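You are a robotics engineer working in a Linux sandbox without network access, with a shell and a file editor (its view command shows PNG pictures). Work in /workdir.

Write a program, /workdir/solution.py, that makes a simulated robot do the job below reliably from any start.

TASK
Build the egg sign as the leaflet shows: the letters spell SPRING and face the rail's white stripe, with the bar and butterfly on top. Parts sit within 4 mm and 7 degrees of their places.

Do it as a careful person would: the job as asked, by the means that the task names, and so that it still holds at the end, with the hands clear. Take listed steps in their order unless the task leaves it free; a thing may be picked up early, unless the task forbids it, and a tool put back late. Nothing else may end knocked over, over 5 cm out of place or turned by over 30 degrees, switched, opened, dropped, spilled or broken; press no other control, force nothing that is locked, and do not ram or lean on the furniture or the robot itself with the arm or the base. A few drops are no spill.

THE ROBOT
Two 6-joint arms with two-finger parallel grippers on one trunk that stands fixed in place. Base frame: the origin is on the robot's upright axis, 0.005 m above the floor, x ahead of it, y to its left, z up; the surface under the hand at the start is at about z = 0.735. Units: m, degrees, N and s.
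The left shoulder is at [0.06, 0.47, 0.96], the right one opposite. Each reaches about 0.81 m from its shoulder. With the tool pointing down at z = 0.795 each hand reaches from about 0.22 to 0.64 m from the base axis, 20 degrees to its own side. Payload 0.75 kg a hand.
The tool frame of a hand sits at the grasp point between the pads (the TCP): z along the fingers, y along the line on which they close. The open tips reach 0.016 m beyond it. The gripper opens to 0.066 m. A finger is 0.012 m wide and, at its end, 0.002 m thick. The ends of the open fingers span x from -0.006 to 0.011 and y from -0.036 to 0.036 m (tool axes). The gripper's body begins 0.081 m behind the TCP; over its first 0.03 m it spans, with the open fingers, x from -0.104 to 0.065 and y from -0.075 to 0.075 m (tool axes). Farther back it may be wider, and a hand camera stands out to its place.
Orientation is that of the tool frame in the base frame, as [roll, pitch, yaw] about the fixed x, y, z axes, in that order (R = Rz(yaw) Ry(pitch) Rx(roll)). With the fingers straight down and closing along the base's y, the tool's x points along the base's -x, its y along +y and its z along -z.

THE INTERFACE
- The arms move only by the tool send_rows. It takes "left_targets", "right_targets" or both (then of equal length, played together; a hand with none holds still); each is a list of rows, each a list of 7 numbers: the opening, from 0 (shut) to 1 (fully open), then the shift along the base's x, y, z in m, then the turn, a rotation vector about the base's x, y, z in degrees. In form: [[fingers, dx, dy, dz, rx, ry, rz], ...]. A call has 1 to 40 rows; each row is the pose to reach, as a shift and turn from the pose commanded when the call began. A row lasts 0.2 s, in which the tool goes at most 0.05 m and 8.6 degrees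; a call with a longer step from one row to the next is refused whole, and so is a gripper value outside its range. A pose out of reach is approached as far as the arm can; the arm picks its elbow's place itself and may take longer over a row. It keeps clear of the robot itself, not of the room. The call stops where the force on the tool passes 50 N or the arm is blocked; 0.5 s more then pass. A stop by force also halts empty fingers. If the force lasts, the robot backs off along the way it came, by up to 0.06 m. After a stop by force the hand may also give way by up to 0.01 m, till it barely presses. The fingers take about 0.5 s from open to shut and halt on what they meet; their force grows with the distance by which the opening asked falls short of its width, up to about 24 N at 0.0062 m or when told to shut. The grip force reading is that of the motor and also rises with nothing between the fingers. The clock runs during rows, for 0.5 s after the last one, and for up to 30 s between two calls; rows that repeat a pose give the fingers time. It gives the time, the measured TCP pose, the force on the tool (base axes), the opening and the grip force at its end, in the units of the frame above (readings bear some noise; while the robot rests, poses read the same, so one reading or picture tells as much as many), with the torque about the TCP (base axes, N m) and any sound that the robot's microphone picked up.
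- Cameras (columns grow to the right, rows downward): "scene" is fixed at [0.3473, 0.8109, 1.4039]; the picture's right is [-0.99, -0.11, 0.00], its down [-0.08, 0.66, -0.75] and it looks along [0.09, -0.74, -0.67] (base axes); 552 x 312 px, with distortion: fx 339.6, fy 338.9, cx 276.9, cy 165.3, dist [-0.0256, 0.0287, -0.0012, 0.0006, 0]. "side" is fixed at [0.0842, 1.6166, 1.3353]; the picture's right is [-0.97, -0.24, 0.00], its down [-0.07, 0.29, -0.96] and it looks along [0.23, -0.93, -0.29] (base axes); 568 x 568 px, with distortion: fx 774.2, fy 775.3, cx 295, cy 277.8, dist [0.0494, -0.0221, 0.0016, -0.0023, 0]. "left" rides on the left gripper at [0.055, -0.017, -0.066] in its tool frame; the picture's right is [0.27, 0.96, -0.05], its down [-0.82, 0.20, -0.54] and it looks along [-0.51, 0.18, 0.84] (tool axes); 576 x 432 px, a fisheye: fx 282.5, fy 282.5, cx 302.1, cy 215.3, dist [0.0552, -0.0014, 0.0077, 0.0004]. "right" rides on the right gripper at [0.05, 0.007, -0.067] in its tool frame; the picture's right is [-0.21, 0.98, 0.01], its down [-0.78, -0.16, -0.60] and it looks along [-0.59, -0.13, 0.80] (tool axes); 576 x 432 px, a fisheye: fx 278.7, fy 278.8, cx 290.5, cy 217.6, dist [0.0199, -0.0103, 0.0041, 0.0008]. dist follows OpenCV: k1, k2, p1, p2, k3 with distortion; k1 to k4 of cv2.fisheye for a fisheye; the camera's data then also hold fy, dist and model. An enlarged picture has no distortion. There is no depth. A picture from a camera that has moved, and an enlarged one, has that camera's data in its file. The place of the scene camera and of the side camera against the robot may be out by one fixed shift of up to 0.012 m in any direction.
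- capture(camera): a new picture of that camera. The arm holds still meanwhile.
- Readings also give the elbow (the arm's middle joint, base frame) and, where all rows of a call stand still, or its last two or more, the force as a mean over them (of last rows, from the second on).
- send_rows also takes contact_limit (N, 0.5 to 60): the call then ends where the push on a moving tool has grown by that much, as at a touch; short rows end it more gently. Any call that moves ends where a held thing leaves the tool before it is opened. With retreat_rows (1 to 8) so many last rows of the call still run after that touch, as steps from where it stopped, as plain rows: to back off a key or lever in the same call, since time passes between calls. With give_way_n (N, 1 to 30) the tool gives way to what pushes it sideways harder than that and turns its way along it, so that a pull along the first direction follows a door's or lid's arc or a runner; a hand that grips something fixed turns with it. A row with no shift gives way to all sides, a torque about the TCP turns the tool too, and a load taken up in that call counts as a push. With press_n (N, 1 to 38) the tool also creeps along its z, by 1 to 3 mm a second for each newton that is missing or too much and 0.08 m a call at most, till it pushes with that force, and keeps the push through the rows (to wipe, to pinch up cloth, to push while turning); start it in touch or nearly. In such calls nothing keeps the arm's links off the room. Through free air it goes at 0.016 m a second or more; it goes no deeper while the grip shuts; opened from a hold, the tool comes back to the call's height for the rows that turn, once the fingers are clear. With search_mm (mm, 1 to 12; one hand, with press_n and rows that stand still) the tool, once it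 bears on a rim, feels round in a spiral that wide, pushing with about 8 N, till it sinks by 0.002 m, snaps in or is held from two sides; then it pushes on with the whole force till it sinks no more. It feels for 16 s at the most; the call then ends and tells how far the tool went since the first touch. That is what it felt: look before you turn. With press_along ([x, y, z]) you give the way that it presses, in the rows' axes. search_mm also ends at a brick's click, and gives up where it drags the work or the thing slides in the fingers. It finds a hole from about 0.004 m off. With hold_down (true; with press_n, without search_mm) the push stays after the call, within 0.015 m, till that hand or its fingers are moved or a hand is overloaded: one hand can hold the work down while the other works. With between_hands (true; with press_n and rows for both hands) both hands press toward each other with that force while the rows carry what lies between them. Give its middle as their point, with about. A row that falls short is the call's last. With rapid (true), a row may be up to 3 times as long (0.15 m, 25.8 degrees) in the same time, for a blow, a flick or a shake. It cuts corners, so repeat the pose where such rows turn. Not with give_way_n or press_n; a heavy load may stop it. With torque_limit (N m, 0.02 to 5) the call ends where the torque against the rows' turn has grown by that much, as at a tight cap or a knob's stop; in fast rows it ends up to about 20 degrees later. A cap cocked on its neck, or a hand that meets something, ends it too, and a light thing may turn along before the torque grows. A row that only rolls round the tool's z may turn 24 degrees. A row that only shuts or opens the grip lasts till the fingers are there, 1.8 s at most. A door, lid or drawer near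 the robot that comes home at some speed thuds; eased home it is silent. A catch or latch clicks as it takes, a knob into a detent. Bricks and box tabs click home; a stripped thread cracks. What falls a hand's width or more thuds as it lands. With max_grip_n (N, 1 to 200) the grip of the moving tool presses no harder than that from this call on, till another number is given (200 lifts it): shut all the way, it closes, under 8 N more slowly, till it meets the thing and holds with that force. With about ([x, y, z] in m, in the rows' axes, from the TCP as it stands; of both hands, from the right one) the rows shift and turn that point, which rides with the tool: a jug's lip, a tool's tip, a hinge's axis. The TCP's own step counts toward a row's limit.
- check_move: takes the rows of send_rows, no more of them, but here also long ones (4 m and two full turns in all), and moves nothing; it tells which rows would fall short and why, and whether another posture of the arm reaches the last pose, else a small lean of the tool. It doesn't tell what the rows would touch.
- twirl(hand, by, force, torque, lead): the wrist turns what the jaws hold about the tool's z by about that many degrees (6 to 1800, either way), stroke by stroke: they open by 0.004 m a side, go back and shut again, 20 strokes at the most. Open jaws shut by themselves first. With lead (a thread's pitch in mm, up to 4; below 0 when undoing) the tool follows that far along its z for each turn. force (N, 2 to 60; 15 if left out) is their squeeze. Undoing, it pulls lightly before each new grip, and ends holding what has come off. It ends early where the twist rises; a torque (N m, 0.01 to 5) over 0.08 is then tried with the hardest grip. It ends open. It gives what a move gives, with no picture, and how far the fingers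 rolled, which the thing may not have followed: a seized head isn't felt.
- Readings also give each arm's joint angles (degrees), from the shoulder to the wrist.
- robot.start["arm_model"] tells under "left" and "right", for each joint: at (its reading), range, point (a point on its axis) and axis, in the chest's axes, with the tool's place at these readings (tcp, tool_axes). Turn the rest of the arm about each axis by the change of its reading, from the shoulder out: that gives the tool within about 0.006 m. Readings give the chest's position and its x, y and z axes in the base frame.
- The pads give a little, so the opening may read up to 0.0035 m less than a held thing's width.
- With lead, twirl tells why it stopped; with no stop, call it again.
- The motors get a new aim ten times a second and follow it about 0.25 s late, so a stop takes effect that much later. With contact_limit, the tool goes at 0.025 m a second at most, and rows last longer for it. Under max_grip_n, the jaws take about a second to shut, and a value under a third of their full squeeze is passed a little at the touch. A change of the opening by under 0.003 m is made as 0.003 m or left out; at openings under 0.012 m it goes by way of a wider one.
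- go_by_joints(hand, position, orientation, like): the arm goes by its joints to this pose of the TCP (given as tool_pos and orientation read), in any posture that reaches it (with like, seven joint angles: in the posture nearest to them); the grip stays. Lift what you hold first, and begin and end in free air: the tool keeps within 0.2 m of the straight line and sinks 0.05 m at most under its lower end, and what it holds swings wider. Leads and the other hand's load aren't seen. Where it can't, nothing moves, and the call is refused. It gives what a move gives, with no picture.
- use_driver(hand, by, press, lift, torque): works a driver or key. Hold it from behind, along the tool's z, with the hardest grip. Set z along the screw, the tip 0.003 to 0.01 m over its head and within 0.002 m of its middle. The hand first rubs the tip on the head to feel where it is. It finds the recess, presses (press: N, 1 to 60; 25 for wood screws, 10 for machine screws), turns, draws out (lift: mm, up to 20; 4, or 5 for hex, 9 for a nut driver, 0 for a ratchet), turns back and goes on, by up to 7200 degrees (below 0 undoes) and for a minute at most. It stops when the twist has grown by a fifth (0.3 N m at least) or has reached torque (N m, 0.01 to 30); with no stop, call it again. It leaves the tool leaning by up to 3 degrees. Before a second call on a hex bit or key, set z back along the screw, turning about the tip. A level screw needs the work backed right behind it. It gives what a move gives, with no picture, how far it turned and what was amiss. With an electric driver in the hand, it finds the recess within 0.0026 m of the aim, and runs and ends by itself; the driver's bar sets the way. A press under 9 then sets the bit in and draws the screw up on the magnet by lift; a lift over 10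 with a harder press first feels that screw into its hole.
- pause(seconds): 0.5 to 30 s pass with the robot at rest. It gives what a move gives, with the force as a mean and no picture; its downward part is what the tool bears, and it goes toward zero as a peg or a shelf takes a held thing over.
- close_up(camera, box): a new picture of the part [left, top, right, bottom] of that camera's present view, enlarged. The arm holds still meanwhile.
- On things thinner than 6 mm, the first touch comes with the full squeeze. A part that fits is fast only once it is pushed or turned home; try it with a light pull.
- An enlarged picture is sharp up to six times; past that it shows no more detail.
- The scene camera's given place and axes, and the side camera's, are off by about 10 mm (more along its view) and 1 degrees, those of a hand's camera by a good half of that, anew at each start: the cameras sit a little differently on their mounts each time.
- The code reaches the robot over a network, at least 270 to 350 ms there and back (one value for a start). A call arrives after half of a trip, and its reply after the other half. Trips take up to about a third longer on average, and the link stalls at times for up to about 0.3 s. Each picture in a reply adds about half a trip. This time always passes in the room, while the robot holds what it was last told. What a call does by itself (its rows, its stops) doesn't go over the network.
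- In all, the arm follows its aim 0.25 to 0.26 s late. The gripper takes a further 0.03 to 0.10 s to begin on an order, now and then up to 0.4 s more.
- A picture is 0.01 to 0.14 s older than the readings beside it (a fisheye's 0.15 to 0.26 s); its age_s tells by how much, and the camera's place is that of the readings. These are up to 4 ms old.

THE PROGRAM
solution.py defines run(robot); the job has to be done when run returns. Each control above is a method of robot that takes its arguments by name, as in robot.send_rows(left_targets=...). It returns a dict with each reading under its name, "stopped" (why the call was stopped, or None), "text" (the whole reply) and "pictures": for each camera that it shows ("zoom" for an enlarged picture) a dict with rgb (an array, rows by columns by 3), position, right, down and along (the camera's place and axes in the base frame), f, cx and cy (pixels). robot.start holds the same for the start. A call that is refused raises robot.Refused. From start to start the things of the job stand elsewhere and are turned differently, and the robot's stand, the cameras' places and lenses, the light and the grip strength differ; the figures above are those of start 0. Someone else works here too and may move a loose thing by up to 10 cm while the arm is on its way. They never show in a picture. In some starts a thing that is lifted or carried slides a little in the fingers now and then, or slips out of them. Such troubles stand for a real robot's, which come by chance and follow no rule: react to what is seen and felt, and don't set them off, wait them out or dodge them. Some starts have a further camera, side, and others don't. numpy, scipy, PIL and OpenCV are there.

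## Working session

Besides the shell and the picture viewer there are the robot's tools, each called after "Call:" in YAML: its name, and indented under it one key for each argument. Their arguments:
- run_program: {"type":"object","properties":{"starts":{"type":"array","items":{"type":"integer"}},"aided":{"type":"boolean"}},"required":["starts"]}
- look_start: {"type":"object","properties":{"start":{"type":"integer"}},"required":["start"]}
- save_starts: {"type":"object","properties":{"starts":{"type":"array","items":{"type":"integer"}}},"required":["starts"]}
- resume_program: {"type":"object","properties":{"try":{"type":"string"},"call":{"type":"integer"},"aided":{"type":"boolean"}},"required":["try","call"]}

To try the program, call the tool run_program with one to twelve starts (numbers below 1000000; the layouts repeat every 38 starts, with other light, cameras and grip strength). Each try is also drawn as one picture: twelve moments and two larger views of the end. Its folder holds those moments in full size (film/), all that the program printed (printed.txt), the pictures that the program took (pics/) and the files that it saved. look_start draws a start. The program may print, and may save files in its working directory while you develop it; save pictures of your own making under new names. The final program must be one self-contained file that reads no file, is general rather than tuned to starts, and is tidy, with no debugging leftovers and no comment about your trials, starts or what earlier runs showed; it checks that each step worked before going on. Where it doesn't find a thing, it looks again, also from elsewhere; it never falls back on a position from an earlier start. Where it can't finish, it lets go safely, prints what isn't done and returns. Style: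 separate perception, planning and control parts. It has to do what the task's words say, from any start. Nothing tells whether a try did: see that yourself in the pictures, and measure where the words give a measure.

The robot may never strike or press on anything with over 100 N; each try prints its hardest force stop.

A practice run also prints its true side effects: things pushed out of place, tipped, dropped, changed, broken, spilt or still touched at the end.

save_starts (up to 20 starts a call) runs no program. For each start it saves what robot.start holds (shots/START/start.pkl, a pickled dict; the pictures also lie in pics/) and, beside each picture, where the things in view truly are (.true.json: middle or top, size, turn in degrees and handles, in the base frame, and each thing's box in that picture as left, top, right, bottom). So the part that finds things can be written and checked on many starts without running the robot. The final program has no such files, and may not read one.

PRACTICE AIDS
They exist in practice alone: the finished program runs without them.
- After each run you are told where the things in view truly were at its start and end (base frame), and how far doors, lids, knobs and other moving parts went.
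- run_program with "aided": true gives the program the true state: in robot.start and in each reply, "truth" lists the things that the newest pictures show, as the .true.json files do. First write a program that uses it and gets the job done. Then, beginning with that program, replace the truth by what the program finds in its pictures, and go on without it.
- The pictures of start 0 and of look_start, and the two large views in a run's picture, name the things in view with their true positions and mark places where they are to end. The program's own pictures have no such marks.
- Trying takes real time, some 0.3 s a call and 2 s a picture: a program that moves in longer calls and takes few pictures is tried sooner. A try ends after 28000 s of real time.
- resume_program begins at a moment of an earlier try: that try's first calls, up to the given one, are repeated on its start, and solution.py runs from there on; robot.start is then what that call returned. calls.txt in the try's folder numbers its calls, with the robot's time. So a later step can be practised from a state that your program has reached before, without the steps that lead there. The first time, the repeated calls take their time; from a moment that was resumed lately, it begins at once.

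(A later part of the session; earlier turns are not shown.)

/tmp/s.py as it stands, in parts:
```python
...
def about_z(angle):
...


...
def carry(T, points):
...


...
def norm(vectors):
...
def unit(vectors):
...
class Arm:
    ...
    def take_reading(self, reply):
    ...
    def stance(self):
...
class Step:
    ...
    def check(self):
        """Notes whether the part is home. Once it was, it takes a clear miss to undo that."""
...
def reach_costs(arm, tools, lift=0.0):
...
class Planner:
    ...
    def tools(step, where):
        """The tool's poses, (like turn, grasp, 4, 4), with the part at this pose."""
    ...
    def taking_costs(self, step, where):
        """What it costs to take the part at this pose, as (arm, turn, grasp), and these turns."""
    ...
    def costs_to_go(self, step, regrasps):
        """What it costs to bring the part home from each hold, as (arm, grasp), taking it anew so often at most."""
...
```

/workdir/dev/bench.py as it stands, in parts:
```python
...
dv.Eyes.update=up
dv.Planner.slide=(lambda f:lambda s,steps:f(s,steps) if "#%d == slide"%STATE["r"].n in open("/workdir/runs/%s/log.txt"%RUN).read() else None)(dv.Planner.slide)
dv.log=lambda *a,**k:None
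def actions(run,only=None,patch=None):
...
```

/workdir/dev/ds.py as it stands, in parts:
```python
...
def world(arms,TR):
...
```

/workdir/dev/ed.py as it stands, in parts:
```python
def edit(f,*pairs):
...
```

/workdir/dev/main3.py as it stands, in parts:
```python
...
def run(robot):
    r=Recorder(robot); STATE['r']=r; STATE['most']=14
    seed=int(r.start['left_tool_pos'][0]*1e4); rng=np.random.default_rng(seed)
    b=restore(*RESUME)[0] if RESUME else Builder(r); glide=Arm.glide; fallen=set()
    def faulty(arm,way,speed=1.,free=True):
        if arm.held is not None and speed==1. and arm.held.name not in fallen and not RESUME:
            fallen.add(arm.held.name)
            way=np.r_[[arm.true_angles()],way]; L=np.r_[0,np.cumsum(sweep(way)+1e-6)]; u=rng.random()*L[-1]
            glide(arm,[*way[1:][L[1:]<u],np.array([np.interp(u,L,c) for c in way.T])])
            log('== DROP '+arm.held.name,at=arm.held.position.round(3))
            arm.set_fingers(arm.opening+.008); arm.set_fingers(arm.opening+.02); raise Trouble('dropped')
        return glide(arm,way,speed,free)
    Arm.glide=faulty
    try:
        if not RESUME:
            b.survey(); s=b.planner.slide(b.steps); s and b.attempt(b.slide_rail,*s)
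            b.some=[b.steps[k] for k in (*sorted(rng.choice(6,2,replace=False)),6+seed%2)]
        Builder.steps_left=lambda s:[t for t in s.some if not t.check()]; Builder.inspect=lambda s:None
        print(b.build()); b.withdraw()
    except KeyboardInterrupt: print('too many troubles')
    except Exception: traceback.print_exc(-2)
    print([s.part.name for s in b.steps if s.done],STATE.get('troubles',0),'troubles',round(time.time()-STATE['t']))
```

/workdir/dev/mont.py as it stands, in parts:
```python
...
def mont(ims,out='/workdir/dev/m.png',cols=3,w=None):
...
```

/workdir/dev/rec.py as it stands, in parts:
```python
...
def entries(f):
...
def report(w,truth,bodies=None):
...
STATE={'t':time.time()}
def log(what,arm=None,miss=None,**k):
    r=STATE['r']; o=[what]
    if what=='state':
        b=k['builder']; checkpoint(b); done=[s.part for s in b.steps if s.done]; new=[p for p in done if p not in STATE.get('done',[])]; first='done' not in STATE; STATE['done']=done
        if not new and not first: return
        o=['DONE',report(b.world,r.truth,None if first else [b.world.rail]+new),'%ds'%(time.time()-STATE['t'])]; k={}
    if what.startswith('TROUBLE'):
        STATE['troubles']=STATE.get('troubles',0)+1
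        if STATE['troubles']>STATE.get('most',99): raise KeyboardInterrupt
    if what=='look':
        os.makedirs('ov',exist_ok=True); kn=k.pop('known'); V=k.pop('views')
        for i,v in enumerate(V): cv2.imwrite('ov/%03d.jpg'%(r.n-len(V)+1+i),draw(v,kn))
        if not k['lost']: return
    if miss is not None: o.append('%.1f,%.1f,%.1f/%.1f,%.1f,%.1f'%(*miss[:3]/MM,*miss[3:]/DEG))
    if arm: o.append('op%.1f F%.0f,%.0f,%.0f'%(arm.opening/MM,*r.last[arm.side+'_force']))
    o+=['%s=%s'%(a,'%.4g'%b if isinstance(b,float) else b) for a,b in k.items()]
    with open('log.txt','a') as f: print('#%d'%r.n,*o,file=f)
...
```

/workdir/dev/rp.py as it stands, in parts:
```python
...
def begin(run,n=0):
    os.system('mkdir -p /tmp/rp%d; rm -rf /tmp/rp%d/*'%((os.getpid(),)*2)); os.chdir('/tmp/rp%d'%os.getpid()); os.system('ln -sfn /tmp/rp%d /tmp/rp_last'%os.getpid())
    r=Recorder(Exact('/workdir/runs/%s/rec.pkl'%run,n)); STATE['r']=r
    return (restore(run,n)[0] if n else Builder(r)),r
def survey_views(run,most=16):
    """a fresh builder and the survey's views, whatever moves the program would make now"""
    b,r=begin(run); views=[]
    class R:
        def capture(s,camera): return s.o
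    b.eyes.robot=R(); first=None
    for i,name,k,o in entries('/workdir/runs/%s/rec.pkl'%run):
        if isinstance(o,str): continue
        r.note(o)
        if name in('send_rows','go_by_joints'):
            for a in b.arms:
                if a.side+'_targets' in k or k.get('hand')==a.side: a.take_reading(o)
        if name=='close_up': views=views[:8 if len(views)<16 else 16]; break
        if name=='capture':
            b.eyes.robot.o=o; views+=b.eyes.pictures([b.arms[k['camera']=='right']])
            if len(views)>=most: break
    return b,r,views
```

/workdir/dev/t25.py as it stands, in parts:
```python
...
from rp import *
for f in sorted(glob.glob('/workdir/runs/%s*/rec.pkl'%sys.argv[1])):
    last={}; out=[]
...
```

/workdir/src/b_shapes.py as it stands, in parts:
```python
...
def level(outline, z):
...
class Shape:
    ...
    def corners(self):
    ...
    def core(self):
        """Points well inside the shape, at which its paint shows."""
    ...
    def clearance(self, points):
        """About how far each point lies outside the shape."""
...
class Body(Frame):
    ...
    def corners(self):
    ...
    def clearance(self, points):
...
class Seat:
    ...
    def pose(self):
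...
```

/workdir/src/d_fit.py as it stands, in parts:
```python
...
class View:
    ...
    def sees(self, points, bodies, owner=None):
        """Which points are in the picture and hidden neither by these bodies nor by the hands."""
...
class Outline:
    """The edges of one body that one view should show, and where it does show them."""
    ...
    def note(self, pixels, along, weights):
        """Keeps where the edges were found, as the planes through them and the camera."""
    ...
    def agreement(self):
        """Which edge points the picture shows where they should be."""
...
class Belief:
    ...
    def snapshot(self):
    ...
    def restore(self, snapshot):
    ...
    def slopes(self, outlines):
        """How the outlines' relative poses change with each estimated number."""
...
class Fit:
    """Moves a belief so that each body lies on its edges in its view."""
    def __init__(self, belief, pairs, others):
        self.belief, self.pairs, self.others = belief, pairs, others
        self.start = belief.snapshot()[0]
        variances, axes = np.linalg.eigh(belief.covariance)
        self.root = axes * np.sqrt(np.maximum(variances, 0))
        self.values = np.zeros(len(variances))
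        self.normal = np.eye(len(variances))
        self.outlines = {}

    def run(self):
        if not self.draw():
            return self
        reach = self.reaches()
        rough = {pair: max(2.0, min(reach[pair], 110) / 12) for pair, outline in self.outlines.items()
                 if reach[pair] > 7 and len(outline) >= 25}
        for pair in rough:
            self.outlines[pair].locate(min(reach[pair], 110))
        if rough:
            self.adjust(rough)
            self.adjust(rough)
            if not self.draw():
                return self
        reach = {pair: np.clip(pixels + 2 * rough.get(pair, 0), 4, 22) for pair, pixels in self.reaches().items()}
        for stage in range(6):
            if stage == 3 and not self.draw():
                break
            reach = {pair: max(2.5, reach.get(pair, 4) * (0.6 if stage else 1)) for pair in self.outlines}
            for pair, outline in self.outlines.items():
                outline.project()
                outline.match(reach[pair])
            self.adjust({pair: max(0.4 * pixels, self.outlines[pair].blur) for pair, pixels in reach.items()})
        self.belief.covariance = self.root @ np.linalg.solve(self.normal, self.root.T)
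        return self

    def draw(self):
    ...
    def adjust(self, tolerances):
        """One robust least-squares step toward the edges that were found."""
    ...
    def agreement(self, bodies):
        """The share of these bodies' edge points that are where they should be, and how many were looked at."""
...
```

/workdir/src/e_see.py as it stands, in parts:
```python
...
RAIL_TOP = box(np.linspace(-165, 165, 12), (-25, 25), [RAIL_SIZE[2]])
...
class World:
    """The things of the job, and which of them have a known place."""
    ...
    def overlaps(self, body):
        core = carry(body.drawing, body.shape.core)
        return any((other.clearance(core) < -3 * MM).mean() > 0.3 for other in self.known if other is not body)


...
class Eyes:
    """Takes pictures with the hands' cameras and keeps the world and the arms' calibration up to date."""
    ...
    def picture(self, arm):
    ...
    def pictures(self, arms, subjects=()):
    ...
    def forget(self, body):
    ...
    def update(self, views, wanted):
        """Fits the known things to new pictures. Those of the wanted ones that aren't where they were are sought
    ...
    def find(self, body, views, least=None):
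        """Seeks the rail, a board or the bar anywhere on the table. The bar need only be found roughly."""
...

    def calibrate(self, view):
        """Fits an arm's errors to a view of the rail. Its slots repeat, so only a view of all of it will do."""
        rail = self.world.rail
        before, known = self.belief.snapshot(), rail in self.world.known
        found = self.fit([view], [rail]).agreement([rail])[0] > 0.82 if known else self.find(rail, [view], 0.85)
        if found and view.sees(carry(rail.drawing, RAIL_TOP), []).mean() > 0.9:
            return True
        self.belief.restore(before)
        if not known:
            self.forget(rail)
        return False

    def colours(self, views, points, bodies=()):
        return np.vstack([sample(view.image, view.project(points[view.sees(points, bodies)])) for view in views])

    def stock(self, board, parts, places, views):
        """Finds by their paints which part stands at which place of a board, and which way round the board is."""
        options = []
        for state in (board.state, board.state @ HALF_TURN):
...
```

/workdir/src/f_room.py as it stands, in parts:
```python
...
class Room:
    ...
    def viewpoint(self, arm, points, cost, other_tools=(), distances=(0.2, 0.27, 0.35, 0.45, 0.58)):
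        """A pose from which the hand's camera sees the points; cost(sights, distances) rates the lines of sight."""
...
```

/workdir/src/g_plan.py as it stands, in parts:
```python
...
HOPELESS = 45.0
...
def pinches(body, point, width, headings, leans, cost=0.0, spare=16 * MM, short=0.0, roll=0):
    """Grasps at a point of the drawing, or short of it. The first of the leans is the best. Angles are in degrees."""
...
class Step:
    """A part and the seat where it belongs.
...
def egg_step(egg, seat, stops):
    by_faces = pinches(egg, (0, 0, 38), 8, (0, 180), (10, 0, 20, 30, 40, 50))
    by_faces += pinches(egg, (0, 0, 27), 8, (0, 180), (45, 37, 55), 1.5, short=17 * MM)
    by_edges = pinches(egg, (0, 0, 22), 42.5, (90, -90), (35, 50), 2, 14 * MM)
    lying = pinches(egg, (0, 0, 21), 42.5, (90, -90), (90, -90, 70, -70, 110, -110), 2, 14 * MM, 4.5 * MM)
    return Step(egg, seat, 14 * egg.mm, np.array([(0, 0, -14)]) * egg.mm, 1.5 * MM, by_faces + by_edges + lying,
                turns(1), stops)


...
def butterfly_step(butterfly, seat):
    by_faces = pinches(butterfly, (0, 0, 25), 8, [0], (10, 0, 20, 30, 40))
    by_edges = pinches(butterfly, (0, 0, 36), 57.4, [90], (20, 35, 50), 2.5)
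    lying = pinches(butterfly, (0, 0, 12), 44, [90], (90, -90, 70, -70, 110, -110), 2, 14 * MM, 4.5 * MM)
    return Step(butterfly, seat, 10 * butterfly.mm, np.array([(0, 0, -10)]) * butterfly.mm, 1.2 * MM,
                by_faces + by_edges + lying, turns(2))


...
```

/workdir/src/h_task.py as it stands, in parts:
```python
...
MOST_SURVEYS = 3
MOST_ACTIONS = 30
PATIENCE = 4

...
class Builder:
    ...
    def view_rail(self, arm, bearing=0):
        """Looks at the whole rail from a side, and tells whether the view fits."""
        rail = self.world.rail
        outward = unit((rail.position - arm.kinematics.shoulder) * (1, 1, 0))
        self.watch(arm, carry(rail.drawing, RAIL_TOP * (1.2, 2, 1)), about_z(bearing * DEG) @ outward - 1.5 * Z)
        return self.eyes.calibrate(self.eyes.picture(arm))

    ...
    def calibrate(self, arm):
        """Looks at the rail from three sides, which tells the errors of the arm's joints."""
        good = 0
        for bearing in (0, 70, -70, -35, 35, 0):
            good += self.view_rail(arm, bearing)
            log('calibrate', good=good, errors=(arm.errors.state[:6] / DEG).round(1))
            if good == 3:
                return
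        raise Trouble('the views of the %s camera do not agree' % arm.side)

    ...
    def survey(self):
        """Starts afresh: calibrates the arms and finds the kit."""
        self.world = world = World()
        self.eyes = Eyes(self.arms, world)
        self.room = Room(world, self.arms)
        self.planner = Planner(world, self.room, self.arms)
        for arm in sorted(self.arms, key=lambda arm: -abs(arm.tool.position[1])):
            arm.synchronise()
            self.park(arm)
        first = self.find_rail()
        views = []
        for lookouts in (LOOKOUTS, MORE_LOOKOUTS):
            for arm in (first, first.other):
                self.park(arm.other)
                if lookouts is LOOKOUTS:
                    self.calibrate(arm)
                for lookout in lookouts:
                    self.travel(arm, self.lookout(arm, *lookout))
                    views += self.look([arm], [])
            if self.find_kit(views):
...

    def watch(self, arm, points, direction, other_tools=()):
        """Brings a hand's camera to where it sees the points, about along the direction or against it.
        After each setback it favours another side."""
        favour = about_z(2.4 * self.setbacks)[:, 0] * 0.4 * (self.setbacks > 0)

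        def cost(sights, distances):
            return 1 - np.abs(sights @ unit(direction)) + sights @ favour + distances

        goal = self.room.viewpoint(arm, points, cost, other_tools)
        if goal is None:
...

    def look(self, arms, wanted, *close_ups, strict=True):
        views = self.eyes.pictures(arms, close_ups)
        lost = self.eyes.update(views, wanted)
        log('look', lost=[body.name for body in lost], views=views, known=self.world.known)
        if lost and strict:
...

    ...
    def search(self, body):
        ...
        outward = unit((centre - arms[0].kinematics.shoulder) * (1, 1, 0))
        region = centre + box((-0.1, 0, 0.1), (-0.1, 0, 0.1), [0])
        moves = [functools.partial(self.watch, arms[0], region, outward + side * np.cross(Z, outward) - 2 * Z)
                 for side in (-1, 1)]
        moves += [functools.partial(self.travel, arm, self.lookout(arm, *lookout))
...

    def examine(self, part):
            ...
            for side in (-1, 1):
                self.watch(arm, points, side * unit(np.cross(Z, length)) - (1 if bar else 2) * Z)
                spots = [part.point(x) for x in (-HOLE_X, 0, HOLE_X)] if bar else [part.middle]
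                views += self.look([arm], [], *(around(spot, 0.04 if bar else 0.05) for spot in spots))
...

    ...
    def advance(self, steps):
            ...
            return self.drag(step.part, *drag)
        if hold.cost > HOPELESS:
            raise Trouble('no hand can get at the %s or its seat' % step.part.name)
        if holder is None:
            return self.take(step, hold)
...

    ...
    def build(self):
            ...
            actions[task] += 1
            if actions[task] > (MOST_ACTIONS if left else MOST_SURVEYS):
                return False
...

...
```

View /workdir/dev/m.png

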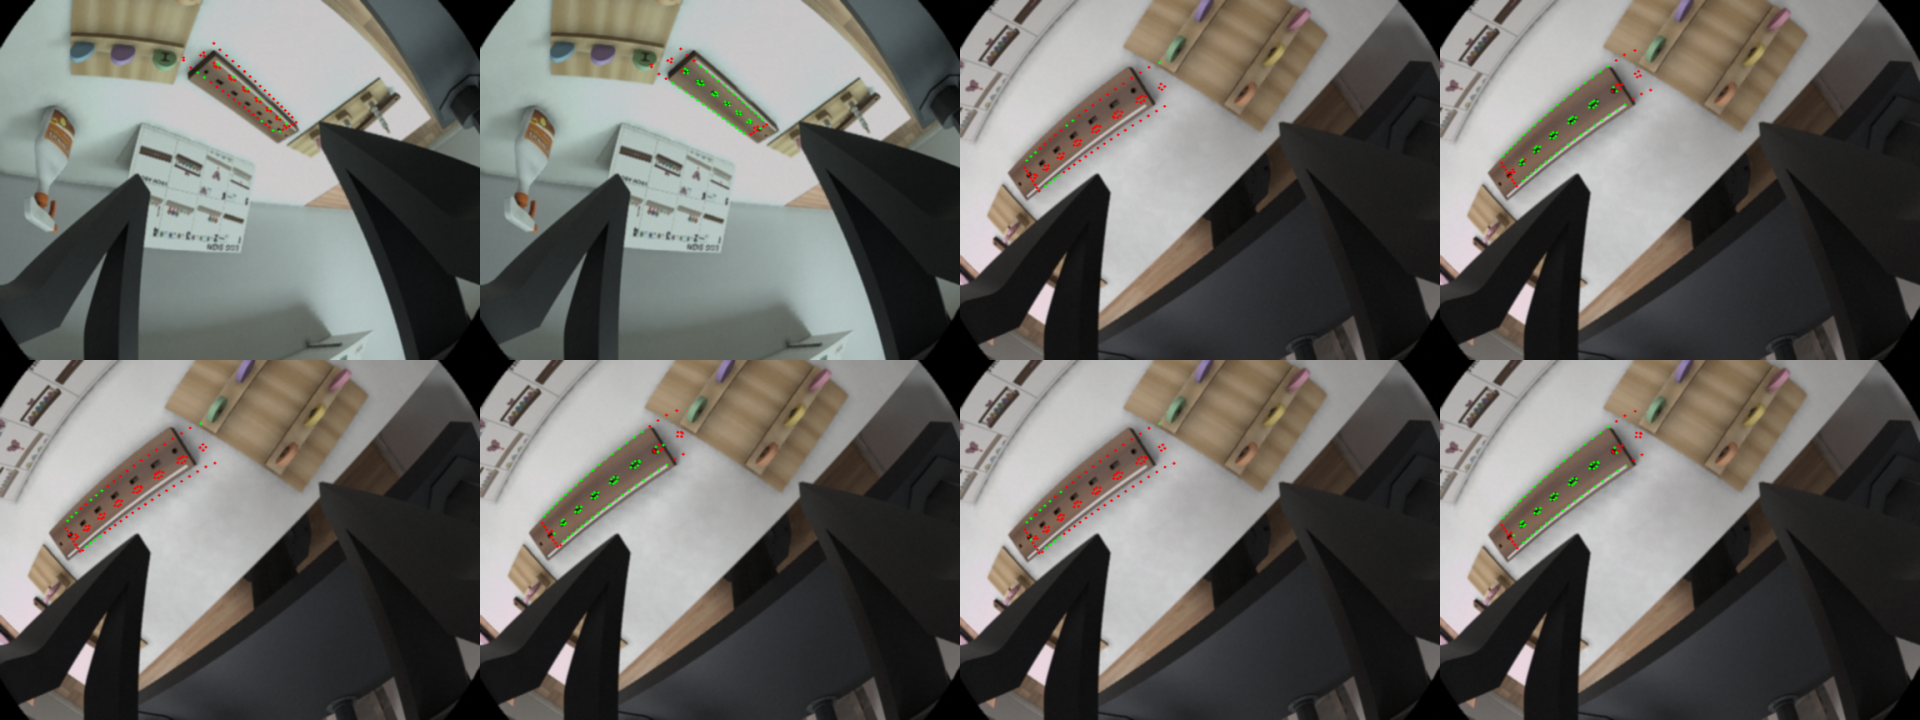

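```bash
cd /workdir/dev; export OMP_NUM_THREADS=1; python - <<'E'
from ed import edit
edit('d_fit.py',('''    def run(self):
        if not self.draw():
            return self
''','''    def begin_at(self, outline):
        """Sets out from where an outline was drawn under another belief."""
        pair = outline.view, outline.body
        outline.note(outline.pixels, outline.along, np.ones(len(outline)))
        self.outlines = {pair: outline}
        for _ in range(3):
            self.slopes = {pair: self.belief.slopes([outline])[0] @ self.root}
            self.adjust({pair: 4.0})
        return self

    def run(self):
        if not self.draw():
            return self
'''),("        self.outlines = {}\n\n","        self.outlines, self.slopes = {}, {}\n\n"))
edit('e_see.py',(('    def calibrate(self, view):','    def colours('),'''    def calibrate(self, view):
        """Fits an arm's errors to a view of the rail. Its slots repeat, so only a view of all of it will do."""
        rail = self.world.rail
        before, known = self.belief.snapshot(), rail in self.world.known
        good = self.find(rail, [view], 0.82) and view.sees(carry(rail.drawing, RAIL_TOP), []).mean() > 0.9
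        if good and known:
            outline = Outline(view, rail, [])
            self.belief.restore(before)
            fit = Fit(self.belief, [(view, rail)], self.world.known).begin_at(outline).run()
            log('  step', size=norm(fit.values), share=fit.agreement([rail])[0])
            good = fit.agreement([rail])[0] > 0.82 and norm(fit.values) < 8
        if not good:
            self.belief.restore(before)
            if not known:
                self.forget(rail)
        return good

'''))
E
cat > t30.py <<'E'
# replays the pictures of the surveys' calibrations
from rp import *
for d in sorted(glob.glob('/workdir/runs/%s*'%sys.argv[1])):
    run=os.path.basename(d); L=open(d+'/log.txt').read().split('\n'); want={int(l.split()[0][1:]) for l in L if ' calibrate ' in l}
    if not want: continue
    first=min(want); want.add(max(int(l.split()[0][1:]) for l in L if 'chose body=rail' in l and int(l.split()[0][1:])<first))
    b,r=begin(run); b.world=w=World(); b.eyes=Eyes(b.arms,w); LG=[]; dv.log=lambda x,**k:LG.append(k); out=[]
    class R:
        def capture(s,camera): return s.o
    for a in b.arms: a.robot=R()
    for i,name,k,o in entries(d+'/rec.pkl'):
        if isinstance(o,str): continue
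        if i>min(max(want),60): break
        r.note(o)
        for a in b.arms:
            if a.side+'_targets' in k or k.get('hand')==a.side: a.take_reading(o)
            if k.get('camera')==a.side and i in want:
                a.robot.o=o; ok=b.eyes.calibrate(b.eyes.picture(a)); out.append('%s%.1f/%d'%('' if ok else 'NO ',LG[-1].get('size',0),100*LG[-1]['share']))
    print(run,*out,report(w,r.truth,[w.rail]))
E
python t30.py 029 > /tmp/a0 & python t30.py 028; wait; cat /tmp/a0
```

```text
028_start147 0.0/100 0.8/100 1.2/100 0.7/100 0.7/100 0.5/100 0.6/100 rai -4,-3,6/0
028_start168 0.0/100 1.2/100 1.1/100 0.4/100 1.0/98 1.2/97 0.8/100 rai 7,-5,-1/-2
028_start171 0.0/100 0.9/98 0.5/96 1.3/100 2.0/100 1.0/100 1.0/97 rai 6,9,-2/1
028_start175 0.0/98 0.7/100 0.5/100 1.1/100 0.9/96 1.7/95 0.6/95 rai -4,-7,-0/0
028_start177 0.0/100 1.1/97 0.5/96 0.5/100 0.9/98 1.7/98 0.8/100 rai 1,-2,-1/-1
028_start179 0.0/100 0.8/100 0.5/100 0.2/100 1.6/100 1.4/99 1.2/100 rai 7,11,-4/1
028_start180 0.0/100 1.7/100 0.8/100 1.0/100 1.2/100 1.1/100 1.2/100 rai -11,1,-3/0
028_start183 0.0/100 1.0/100 0.8/95 0.5/100 1.7/99 1.0/100 1.4/100 rai -7,11,-6/1
028_start184 0.0/100 0.9/98 0.5/98 1.4/100 1.3/100 0.5/96 0.9/96 rai -3,-2,-5/-0
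028_start186 0.0/100 0.7/100 0.7/100 0.5/100 0.7/100 0.9/96 0.6/100 rai 5,-3,-1/-1
028_start187 0.0/100 0.6/100 1.3/100 0.8/100 1.7/100 1.3/100 1.3/100 rai -3,2,2/0
029_start176 0.0/100 0.3/97 1.3/97 1.2/100 0.9/100 0.5/100 0.3/100 rai 118,60,-5/-48
029_start188 0.0/100 0.6/100 0.5/100 0.9/100 1.7/98 0.3/98 0.7/100 rai 15,117,-3/-1
029_start189 0.0/100 0.4/100 0.8/100 0.3/97 0.7/100 0.5/100 0.5/100 rai 40,-6,3/0
029_start190 0.0/100 2.3/100 0.3/100 0.3/100 1.7/97 1.3/100 0.7/100 rai 57,55,3/-19
029_start191 0.0/98 0.8/99 0.7/98 0.4/98 0.8/100 1.1/100 0.2/100 rai 2,9,5/2
029_start192 0.0/100 0.8/100 0.4/100 1.3/98 1.7/98 1.3/100 0.5/100 0.3/100 0.4/100 0.4/100 rai 6,-7,3/-1
```

```bash
cd /workdir/dev; export OMP_NUM_THREADS=1; python - <<'E'
from ed import edit
edit('e_see.py',("norm(fit.values) < 8","norm(fit.values) < 5"))
edit('h_task.py',
("about_z(bearing * DEG) @ outward - 1.5 * Z)","2 * about_z(bearing * DEG) @ outward - 3 * Z)"),
('''        """Brings a hand's camera to where it sees the points, about along the direction or against it.
        After each setback it favours another side."""''','''        """Brings a hand's camera to where it sees the points, along the direction or against it; the longer that
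        vector, the more it counts. After each setback it favours another side."""'''),
("return 1 - np.abs(sights @ unit(direction)) + sights @ favour + distances","return distances - np.abs(sights @ direction) + sights @ favour"),
('''        views = self.eyes.pictures(arms, close_ups)
        lost = self.eyes.update(views, wanted)
''','''        """Brings the world up to date. A rail that has been moved counts as lost until it is seen as a whole."""
        rail, was = self.world.rail, self.world.rail.position
        views = self.eyes.pictures(arms, close_ups)
        lost = self.eyes.update(views, wanted)
        if norm(rail.position - was) > 0.025 and rail not in self.missing:
            lost.append(rail)
'''),
("        region = centre + box((-0.1, 0, 0.1), (-0.1, 0, 0.1), [0])\n",
"""        region = (level(body.corners[::4, :2], centre[2])[:, None] + box((-0.08, 0.08), (-0.08, 0.08), [0])).reshape(-1, 3)
"""))
edit('h_task.py',("""        region = (level(body.corners[::4, :2], centre[2])[:, None] + box((-0.08, 0.08), (-0.08, 0.08), [0])).reshape(-1, 3)
""","""        shadow = level(carry(body.drawing, body.shape.core[:20])[:, :2], centre[2])
        region = np.vstack([shadow + step for step in box((-0.08, 0.08), (-0.08, 0.08), [0])])
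"""),
("        self.world = world = World()\n","        self.world = world = World()\n        self.missing = []\n"))
E
cat > t31.py <<'E'
from rp import *
IM=[]
for run,n in (('029_start176',99),('029_start191',214),('029_start190',91),('029_start191',80)):
    b,r=begin(run,n); step=[s for s in b.some if not s.check()][0]; p=step.part
    take,spins=b.planner.taking_costs(step,p.pose); print(run,p.name,p.pose[:3].round(3).tolist(),b.world.height); print(take.min((0,1)).round(0)); print(b.planner.costs_to_go(step,2).min(0).round(0))
    print([reach_costs(a,b.planner.tools(step,p.pose)[0,22:],.022).round(0) for a in b.arms])
    IM+=['/workdir/runs/%s/ov/%03d.jpg'%(run,k) for k in (n-3,n)]
mont(IM,cols=4,w=400)
E
python t31.py
```

```text
029_start176 egg P [[-0.726, 0.139, 0.673, 0.521], [0.652, -0.171, 0.739, -0.206], [0.218, 0.975, 0.034, 0.722]] 0.7440205249483474
[368. 354. 381. 394. 406. 415. 344. 358. 328. 313. 299. 287. 420. 411. 430. 283. 295. 272. 615. 738. 198. 157. 905. 101. 864. 129. 869. 106. 101. 905. 130. 870. 106. 862.]
[ 0.  0.  0.  0.  0.  0.  0.  0.  0.  1.  0.  0.  1.  1.  1.  1.  1.  1.  1.  5.  1.  1.  5.  5. 26. 10.  5.  5.  5.  5. 30. 10.  5.  5.]
[array([63., 60., 61., 57., 65., 62., 59., 63., 57., 61., 62., 65.]), array([36.,  0., 43., 24., 27.,  0.,  0., 36., 25., 43.,  0., 27.])]
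029_start191 egg G [[0.072, 0.938, -0.338, 0.503], [0.344, -0.342, -0.875, -0.129], [-0.936, -0.054, -0.348, 0.734]] 0.7383115162370758
[536. 583. 479. 344. 275. 201. 607. 506. 698. 777. 840. 844. 205. 270. 123. 857. 855. 903. 424. 393. 486. 400. 294. 340. 345. 372. 399. 303. 346. 287. 377. 338. 309. 394.]
[ 0.  0.  0.  1.  4.  4.  0.  0.  0.  0.  0.  4.  5.  5.  5.  5.  1.  5.  1.  1.  1.  5.  5.  5.  6. 73.  5.  5.  5.  5.  6. 73.  5.  5.]
[array([ 26.,  75.,  35.,  80., 171.,  69.,  76.,  25.,  80.,  35.,  69., 171.]), array([171.,  39., 171.,  33., 171.,  43.,  39., 171.,  33., 171.,  43., 171.])]
029_start190 egg I [[-0.988, 0.147, -0.046, 0.429], [0.05, 0.024, -0.998, -0.061], [-0.146, -0.989, -0.031, 0.738]] 0.7348680157024253
[316. 323. 309. 301. 294. 286. 326. 320. 331. 334. 336. 337. 286. 293. 235. 342. 341. 342. 112.  61. 594. 712.  40. 841.  26. 805.  59. 797. 841.  46. 799.  26. 804.  63.]
[0. 0. 0. 0. 0. 0. 0. 0. 0. 0. 4. 4. 1. 1. 1. 5. 1. 1. 1. 1. 1. 5. 5. 5. 5. 6. 5. 5. 5. 5. 5. 6. 5. 5.]
[array([ 28.,  51.,  38.,  57., 171.,  42.,  51.,  28.,  58.,  37.,  43., 171.]), array([ 0., 37.,  0., 30.,  0., 42., 36.,  0., 29.,  0., 41.,  0.])]
029_start191 egg I [[0.183, -0.011, 0.983, 0.474], [0.981, -0.058, -0.183, -0.124], [0.059, 0.998, -0.0, 0.743]] 0.7385080581501083
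[289. 289. 289. 287. 285. 282. 289. 290. 287. 285. 282. 279. 285. 288. 341. 281. 284. 273. 558. 681. 134.  98. 842.  47. 805. 105. 800.  47.  47. 842. 109. 811.  45. 793.]
[ 4.  4.  4.  4.  4.  5.  1.  4.  0.  0.  0.  0.  5.  5.  5.  1.  1.  1.  5.  5.  1.  1.  5.  5. 10. 69.  5.  5.  5.  5.  1. 73.  5.  5.]
[array([58., 42., 64., 50., 50., 35., 43., 57., 51., 64., 35., 50.]), array([ 37.,   0.,  42., 171.,  30.,   0.,   0.,  36., 171.,  41.,   0.,  30.])]
```

View /workdir/dev/m.png

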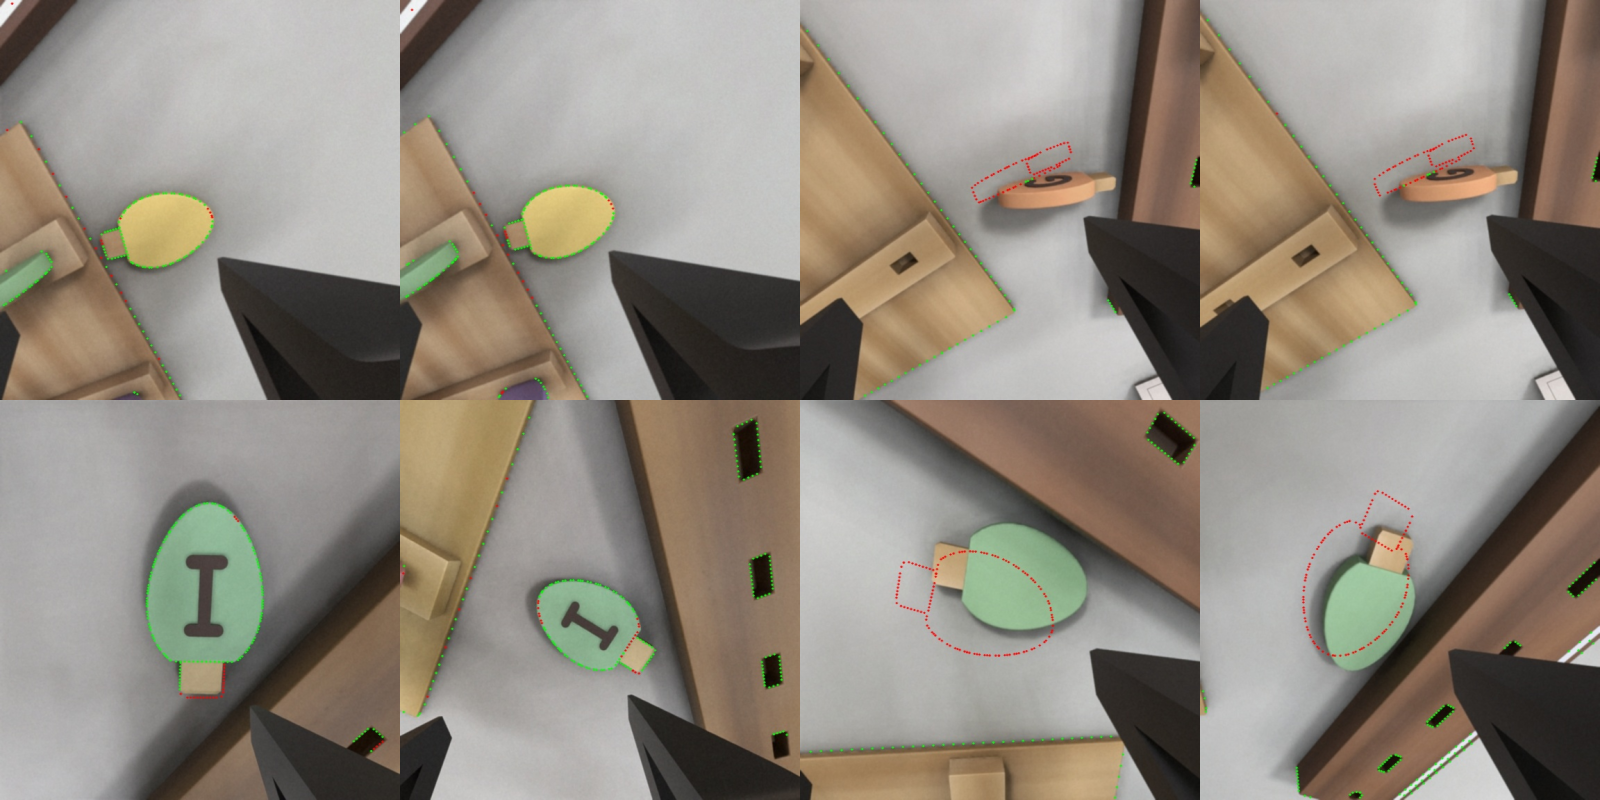

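```bash
cd /workdir/dev; export OMP_NUM_THREADS=1; python - <<'E'
from ed import edit
edit('h_task.py',
(('    def watch(self, arm, points','        goal = self.room.viewpoint('),'''    def watch(self, arm, points, direction, other_tools=(), anew=False):
        """Brings a hand's camera to where it sees the points, about along the direction or against it; if anew, then
        not as it sees them now. After each setback it favours another side."""
        favour = about_z(2.4 * self.setbacks)[:, 0] * 0.4 * (self.setbacks > 0)
        now = unit(points.mean(0) - arm.stance.camera.position) * anew

        def cost(sights, distances):
            return distances - np.abs(sights @ unit(direction)) + sights @ favour + 4 * np.maximum(sights @ now - 0.8, 0)

'''),
("2 * about_z(bearing * DEG) @ outward - 3 * Z)","about_z(bearing * DEG) @ outward - 1.5 * Z, anew=bearing != 0)"),
("for bearing in (0, 70, -70, -35, 35, 0):","for bearing in (0, 70, -70, 35, -35, 0):"),
("outward + side * np.cross(Z, outward) - 2 * Z)\n","outward + side * np.cross(Z, outward) - 2 * Z, anew=side > 0)\n"),
("- (1 if bar else 2) * Z)\n","- (1 if bar else 2) * Z, anew=side > 0)\n"),
('''        if hold.cost > HOPELESS:
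''','''        if hold.cost > HOPELESS:
            self.unchecked.add(step.part)
'''),
("if actions[task] > (MOST_ACTIONS if left else MOST_SURVEYS):","if actions[task] > (MOST_ACTIONS if left else MOST_SURVEYS) or self.setbacks > MOST_SETBACKS:"),
("MOST_ACTIONS = 30\n","MOST_ACTIONS = 40\nMOST_SETBACKS = 14\n"))
edit('e_see.py',('''        core = carry(body.drawing, body.shape.core)
        return any((other.clearance(core) < -3 * MM).mean() > 0.3 for other in self.known if other is not body)
''','''        """Whether a body would cut into the table or into another one."""
        core = carry(body.drawing, body.shape.core)
        gaps = [core[:, 2] - self.height] + [other.clearance(core) for other in self.known if other is not body]
        return (np.array(gaps) < -3 * MM).mean(1).max() > 0.3
'''))
edit('g_plan.py',('''    return Step(egg, seat, 14''','''    lying += pinches(egg, (0, 0, 25), 8, (0, 180), (90, 70, 115), 2, short=8 * MM)
    return Step(egg, seat, 14'''),
('''    return Step(butterfly, seat, 10''','''    lying += pinches(butterfly, (0, 0, 28), 8, [0], (90, 65, 120, 160), 2, short=8 * MM)
    return Step(butterfly, seat, 10'''))
s=open('main3.py').read()
s=s.replace("STATE['most']=14","STATE['most']=10").replace("(*sorted(rng.choice(6,2,replace=False)),6+seed%2)","(6+seed%2,*sorted(rng.choice(6,2,replace=False)))")
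open('main3.py','w').write(s)
s=open('rec.py').read()
s=s.replace("STATE['troubles']=STATE.get('troubles',0)+1","STATE['troubles']=STATE.get('troubles',0)+1+3*('cannot be found' in what)")
open('rec.py','w').write(s)
E
cp main3.py ../solution.py
```

```text
(no output)
```

Call:
run_program:
  starts: [176,191,192,193,194,195]
  aided: true

```text
start 176: the program ran to its end; ended at 393 s after 137 calls; force stops 0; side effects: none; picture: runs/030_start176/film.png
truly, at the start (base frame, m): slotted sign rail middle [0.542, 0.033, 0.756], turned 24.0 degrees; top bar middle [0.555, 0.285, 0.766], turned 174.0 degrees; wooden butterfly middle [0.632, 0.221, 0.792], turned 97.0 degrees; beaded spindle middle [0.445, 0.197, 0.817], turned -105.0 degrees; beaded spindle middle [0.534, 0.208, 0.817], turned -107.0 degrees; letter egg middle [0.521, -0.431, 0.788], turned -115.0 degrees; letter egg middle [0.444, -0.314, 0.788], turned -116.0 degrees; letter egg middle [0.413, -0.381, 0.788], turned -115.0 degrees; letter egg middle [0.475, -0.248, 0.788], turned 65.0 degrees; letter egg middle [0.583, -0.298, 0.788], turned 65.0 degrees; letter egg middle [0.552, -0.364, 0.788], turned 65.0 degrees; spray bottle middle [0.572, 0.471, 0.878], turned 46.0 degrees; letter board middle [0.507, -0.343, 0.755], turned -115.0 degrees
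truly, at the end (base frame, m): slotted sign rail middle [0.423, -0.025, 0.756], turned 73.0 degrees; top bar middle [0.555, 0.285, 0.766], turned 174.0 degrees; wooden butterfly middle [0.632, 0.221, 0.792], turned 97.0 degrees; beaded spindle middle [0.778, -0.043, 0.751], turned -154.0 degrees; beaded spindle middle [0.534, 0.208, 0.817], turned -107.0 degrees; letter egg middle [0.521, -0.431, 0.788], turned -115.0 degrees; letter egg middle [0.444, -0.314, 0.788], turned -116.0 degrees; letter egg middle [0.413, -0.381, 0.788], turned -115.0 degrees; letter egg middle [0.475, -0.248, 0.788], turned 65.0 degrees; letter egg middle [0.583, -0.298, 0.788], turned 65.0 degrees; letter egg middle [0.552, -0.364, 0.788], turned 65.0 degrees; spindle board middle [0.549, 0.245, 0.758], turned -83.0 degrees; egg sign leaflet middle [0.888, 0.038, 0.876], turned -82.0 degrees; letter board middle [0.507, -0.343, 0.755], turned -115.0 degrees; spray bottle middle [0.572, 0.471, 0.878], turned 46.0 degrees
too many troubles
[] 11 troubles 344

start 191: the program ran to its end; ended at 1128 s after 432 calls; force stops 0; side effects: none; picture: runs/030_start191/film.png
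truly, at the start (base frame, m): slotted sign rail middle [0.486, -0.044, 0.753], turned 152.0 degrees; top bar middle [0.452, 0.276, 0.763], turned -6.0 degrees; wooden butterfly middle [0.526, 0.192, 0.79], turned 84.0 degrees; beaded spindle middle [0.331, 0.213, 0.817], turned -117.0 degrees; beaded spindle middle [0.423, 0.203, 0.817], turned -132.0 degrees; letter egg middle [0.356, -0.258, 0.786], turned -88.0 degrees; letter egg middle [0.359, -0.334, 0.786], turned -88.0 degrees; letter egg middle [0.362, -0.41, 0.786], turned -88.0 degrees; letter egg middle [0.48, -0.253, 0.786], turned -88.0 degrees; letter egg middle [0.485, -0.406, 0.786], turned -88.0 degrees; letter egg middle [0.483, -0.329, 0.786], turned -88.0 degrees; spindle board middle [0.447, 0.237, 0.755], turned -96.0 degrees; letter board middle [0.431, -0.331, 0.752], turned -88.0 degrees
truly, at the end (base frame, m): slotted sign rail middle [0.436, -0.071, 0.753], turned -147.0 degrees; top bar middle [0.452, 0.275, 0.763], turned -6.0 degrees; wooden butterfly middle [0.526, 0.192, 0.79], turned 84.0 degrees; beaded spindle middle [0.57, 0.017, 0.811], turned -164.0 degrees; beaded spindle middle [0.424, 0.203, 0.817], turned -132.0 degrees; letter egg middle [0.356, -0.258, 0.786], turned -88.0 degrees; letter egg middle [0.359, -0.334, 0.786], turned -88.0 degrees; letter egg middle [0.361, -0.41, 0.786], turned -88.0 degrees; letter egg middle [0.416, -0.084, 0.787], turned -148.0 degrees; letter egg middle [0.485, -0.405, 0.786], turned -88.0 degrees; letter egg middle [0.473, -0.314, 0.801], turned -69.0 degrees; letter board middle [0.431, -0.331, 0.752], turned -88.0 degrees
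too many troubles
['egg I', 'spindle 1'] 11 troubles 1101

start 192: the program ran to its end; ended at 870 s after 270 calls; force stops 0; side effects: none; picture: runs/030_start192/film.png
truly, at the start (base frame, m): slotted sign rail middle [0.52, -0.008, 0.751], turned -105.0 degrees; top bar middle [0.414, 0.37, 0.757], turned 15.0 degrees; wooden butterfly middle [0.522, 0.254, 0.788], turned 85.0 degrees; beaded spindle middle [0.329, 0.271, 0.814], turned -125.0 degrees; beaded spindle middle [0.421, 0.263, 0.814], turned -58.0 degrees; letter egg middle [0.378, -0.424, 0.784], turned -79.0 degrees; letter egg middle [0.363, -0.35, 0.784], turned 101.0 degrees; letter egg middle [0.498, -0.401, 0.784], turned 101.0 degrees; letter egg middle [0.469, -0.253, 0.784], turned -79.0 degrees; letter egg middle [0.483, -0.327, 0.784], turned 104.0 degrees; letter egg middle [0.349, -0.277, 0.784], turned 97.0 degrees; spindle board middle [0.444, 0.296, 0.754], turned -95.0 degrees; letter board middle [0.433, -0.337, 0.751], turned -79.0 degrees
truly, at the end (base frame, m): slotted sign rail middle [0.347, -0.033, 0.751], turned -106.0 degrees; top bar middle [0.414, 0.37, 0.757], turned 15.0 degrees; wooden butterfly middle [0.521, 0.254, 0.788], turned 85.0 degrees; beaded spindle middle [0.329, 0.271, 0.814], turned -125.0 degrees; beaded spindle middle [0.335, 0.171, 0.746], turned -120.0 degrees; letter egg middle [0.378, -0.424, 0.784], turned -79.0 degrees; letter egg middle [0.363, -0.35, 0.784], turned 101.0 degrees; letter egg middle [0.498, -0.401, 0.784], turned 101.0 degrees; letter egg middle [0.469, -0.253, 0.784], turned -79.0 degrees; letter egg middle [0.483, -0.327, 0.784], turned 104.0 degrees; letter egg middle [0.349, -0.277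, 0.784], turned 97.0 degrees; spindle board middle [0.444, 0.296, 0.754], turned -95.0 degrees; letter board middle [0.433, -0.337, 0.751], turned -79.0 degrees
too many troubles
[] 11 troubles 924

start 193: the program ran to its end; ended at 779 s after 248 calls; force stops 0; side effects: none; picture: runs/030_start193/film.png
truly, at the start (base frame, m): slotted sign rail middle [0.418, 0.047, 0.747], turned -71.0 degrees; top bar middle [0.407, 0.514, 0.741], turned -20.0 degrees; wooden butterfly middle [0.507, 0.305, 0.784], turned 91.0 degrees; beaded spindle middle [0.312, 0.301, 0.81], turned 162.0 degrees; beaded spindle middle [0.404, 0.303, 0.81], turned -51.0 degrees; letter egg middle [0.456, -0.228, 0.78], turned 89.0 degrees; letter egg middle [0.331, -0.377, 0.78], turned 89.0 degrees; letter egg middle [0.455, -0.303, 0.78], turned -91.0 degrees; letter egg middle [0.332, -0.302, 0.78], turned 89.0 degrees; letter egg middle [0.333, -0.226, 0.78], turned -91.0 degrees; letter egg middle [0.454, -0.379, 0.78], turned 89.0 degrees; letter board middle [0.404, -0.303, 0.746], turned -91.0 degrees; spindle board middle [0.424, 0.339, 0.749], turned -89.0 degrees
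truly, at the end (base frame, m): slotted sign rail middle [0.363, 0.014, 0.747], turned -70.0 degrees; top bar middle [0.407, 0.514, 0.741], turned -20.0 degrees; wooden butterfly middle [0.507, 0.305, 0.784], turned 91.0 degrees; beaded spindle middle [0.312, 0.301, 0.81], turned 162.0 degrees; beaded spindle middle [0.419, -0.135, 0.805], turned 6.0 degrees; letter egg middle [0.455, -0.228, 0.78], turned 89.0 degrees; letter egg middle [0.227, 0.063, 0.738], turned 122.0 degrees; letter egg middle [0.454, -0.304, 0.78], turned -91.0 degrees; letter egg middle [0.331, -0.302, 0.78], turned 89.0 degrees; letter egg middle [0.332, -0.226, 0.78], turned -91.0 degrees; letter egg middle [0.453, -0.379, 0.78], turned 89.0 degrees; letter board middle [0.403, -0.303, 0.746], turned -91.0 degrees; spindle board middle [0.424, 0.339, 0.749], turned -89.0 degrees
too many troubles
['spindle 2'] 11 troubles 815

start 194: the program ran to its end; ended at 978 s after 290 calls; force stops 0; side effects: none; picture: runs/030_start194/film.png
truly, at the start (base frame, m): slotted sign rail middle [0.558, 0.031, 0.748], turned -43.0 degrees; top bar middle [0.489, 0.343, 0.752], turned 169.0 degrees; wooden butterfly middle [0.598, 0.252, 0.783], turned 105.0 degrees; beaded spindle middle [0.418, 0.221, 0.808], turned 120.0 degrees; beaded spindle middle [0.504, 0.236, 0.808], turned 145.0 degrees; letter egg middle [0.383, -0.359, 0.78], turned -99.0 degrees; letter egg middle [0.507, -0.304, 0.78], turned -98.0 degrees; letter egg middle [0.488, -0.445, 0.78], turned 82.0 degrees; letter egg middle [0.392, -0.289, 0.78], turned 82.0 degrees; letter egg middle [0.497, -0.375, 0.78], turned 82.0 degrees; letter egg middle [0.373, -0.43, 0.78], turned 82.0 degrees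; spindle board middle [0.517, 0.272, 0.751], turned -80.0 degrees; letter board middle [0.45, -0.368, 0.748], turned -98.0 degrees
truly, at the end (base frame, m): slotted sign rail middle [0.407, -0.004, 0.748], turned -61.0 degrees; top bar middle [0.489, 0.343, 0.752], turned 169.0 degrees; wooden butterfly middle [0.598, 0.252, 0.783], turned 105.0 degrees; beaded spindle middle [0.418, 0.221, 0.808], turned 120.0 degrees; beaded spindle middle [0.442, 0.238, 0.773], turned 90.0 degrees; letter egg middle [0.383, -0.359, 0.78], turned -99.0 degrees; letter egg middle [0.507, -0.304, 0.78], turned -98.0 degrees; letter egg middle [0.488, -0.445, 0.78], turned 82.0 degrees; letter egg middle [0.392, -0.289, 0.78], turned 82.0 degrees; letter egg middle [0.497, -0.375, 0.78], turned 82.0 degrees; letter egg middle [0.373, -0.43, 0.78], turned 82.0 degrees; egg sign leaflet middle [0.876, -0.003, 0.869], turned -101.0 degrees; spindle board middle [0.517, 0.272, 0.751], turned -80.0 degrees; letter board middle [0.45, -0.368, 0.748], turned -98.0 degrees; spray bottle middle [0.744, -0.42, 0.871], turned 99.0 degrees
too many troubles
[] 11 troubles 1024

start 195: the program ran to its end; ended at 1029 s after 382 calls; force stops 0; side effects: sg r was dropped, not set down; picture: runs/030_start195/film.png
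truly, at the start (base frame, m): slotted sign rail middle [0.412, -0.042, 0.758], turned 98.0 degrees; top bar middle [0.484, 0.307, 0.765], turned 170.0 degrees; wooden butterfly middle [0.528, 0.215, 0.794], turned 94.0 degrees; beaded spindle middle [0.342, 0.202, 0.819], turned 138.0 degrees; beaded spindle middle [0.43, 0.208, 0.819], turned 73.0 degrees; letter egg middle [0.342, -0.442, 0.79], turned -89.0 degrees; letter egg middle [0.339, -0.297, 0.79], turned -89.0 degrees; letter egg middle [0.46, -0.439, 0.79], turned 91.0 degrees; letter egg middle [0.34, -0.37, 0.79], turned -89.0 degrees; letter egg middle [0.456, -0.294, 0.79], turned 91.0 degrees; letter egg middle [0.458, -0.367, 0.79], turned -87.0 degrees; spindle board middle [0.447, 0.244, 0.761], turned -86.0 degrees; letter board middle [0.409, -0.368, 0.758], turned -89.0 degrees
truly, at the end (base frame, m): slotted sign rail middle [0.411, -0.042, 0.758], turned 98.0 degrees; top bar middle [0.484, 0.307, 0.765], turned 170.0 degrees; wooden butterfly middle [0.528, 0.215, 0.794], turned 94.0 degrees; beaded spindle middle [0.389, 0.11, 0.814], turned 156.0 degrees; beaded spindle middle [0.43, 0.208, 0.819], turned 73.0 degrees; letter egg middle [0.342, -0.442, 0.79], turned -89.0 degrees; letter egg middle [0.42, -0.111, 0.791], turned 98.0 degrees; letter egg middle [0.48, -0.286, 0.782], turned 94.0 degrees; letter egg middle [0.34, -0.37, 0.79], turned -89.0 degrees; letter egg middle [0.453, -0.294, 0.791], turned 92.0 degrees; letter egg middle [0.458, -0.367, 0.79], turned -86.0 degrees; spindle board middle [0.447, 0.244, 0.761], turned -86.0 degrees
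too many troubles
['egg P', 'spindle 2'] 14 troubles 1060
```

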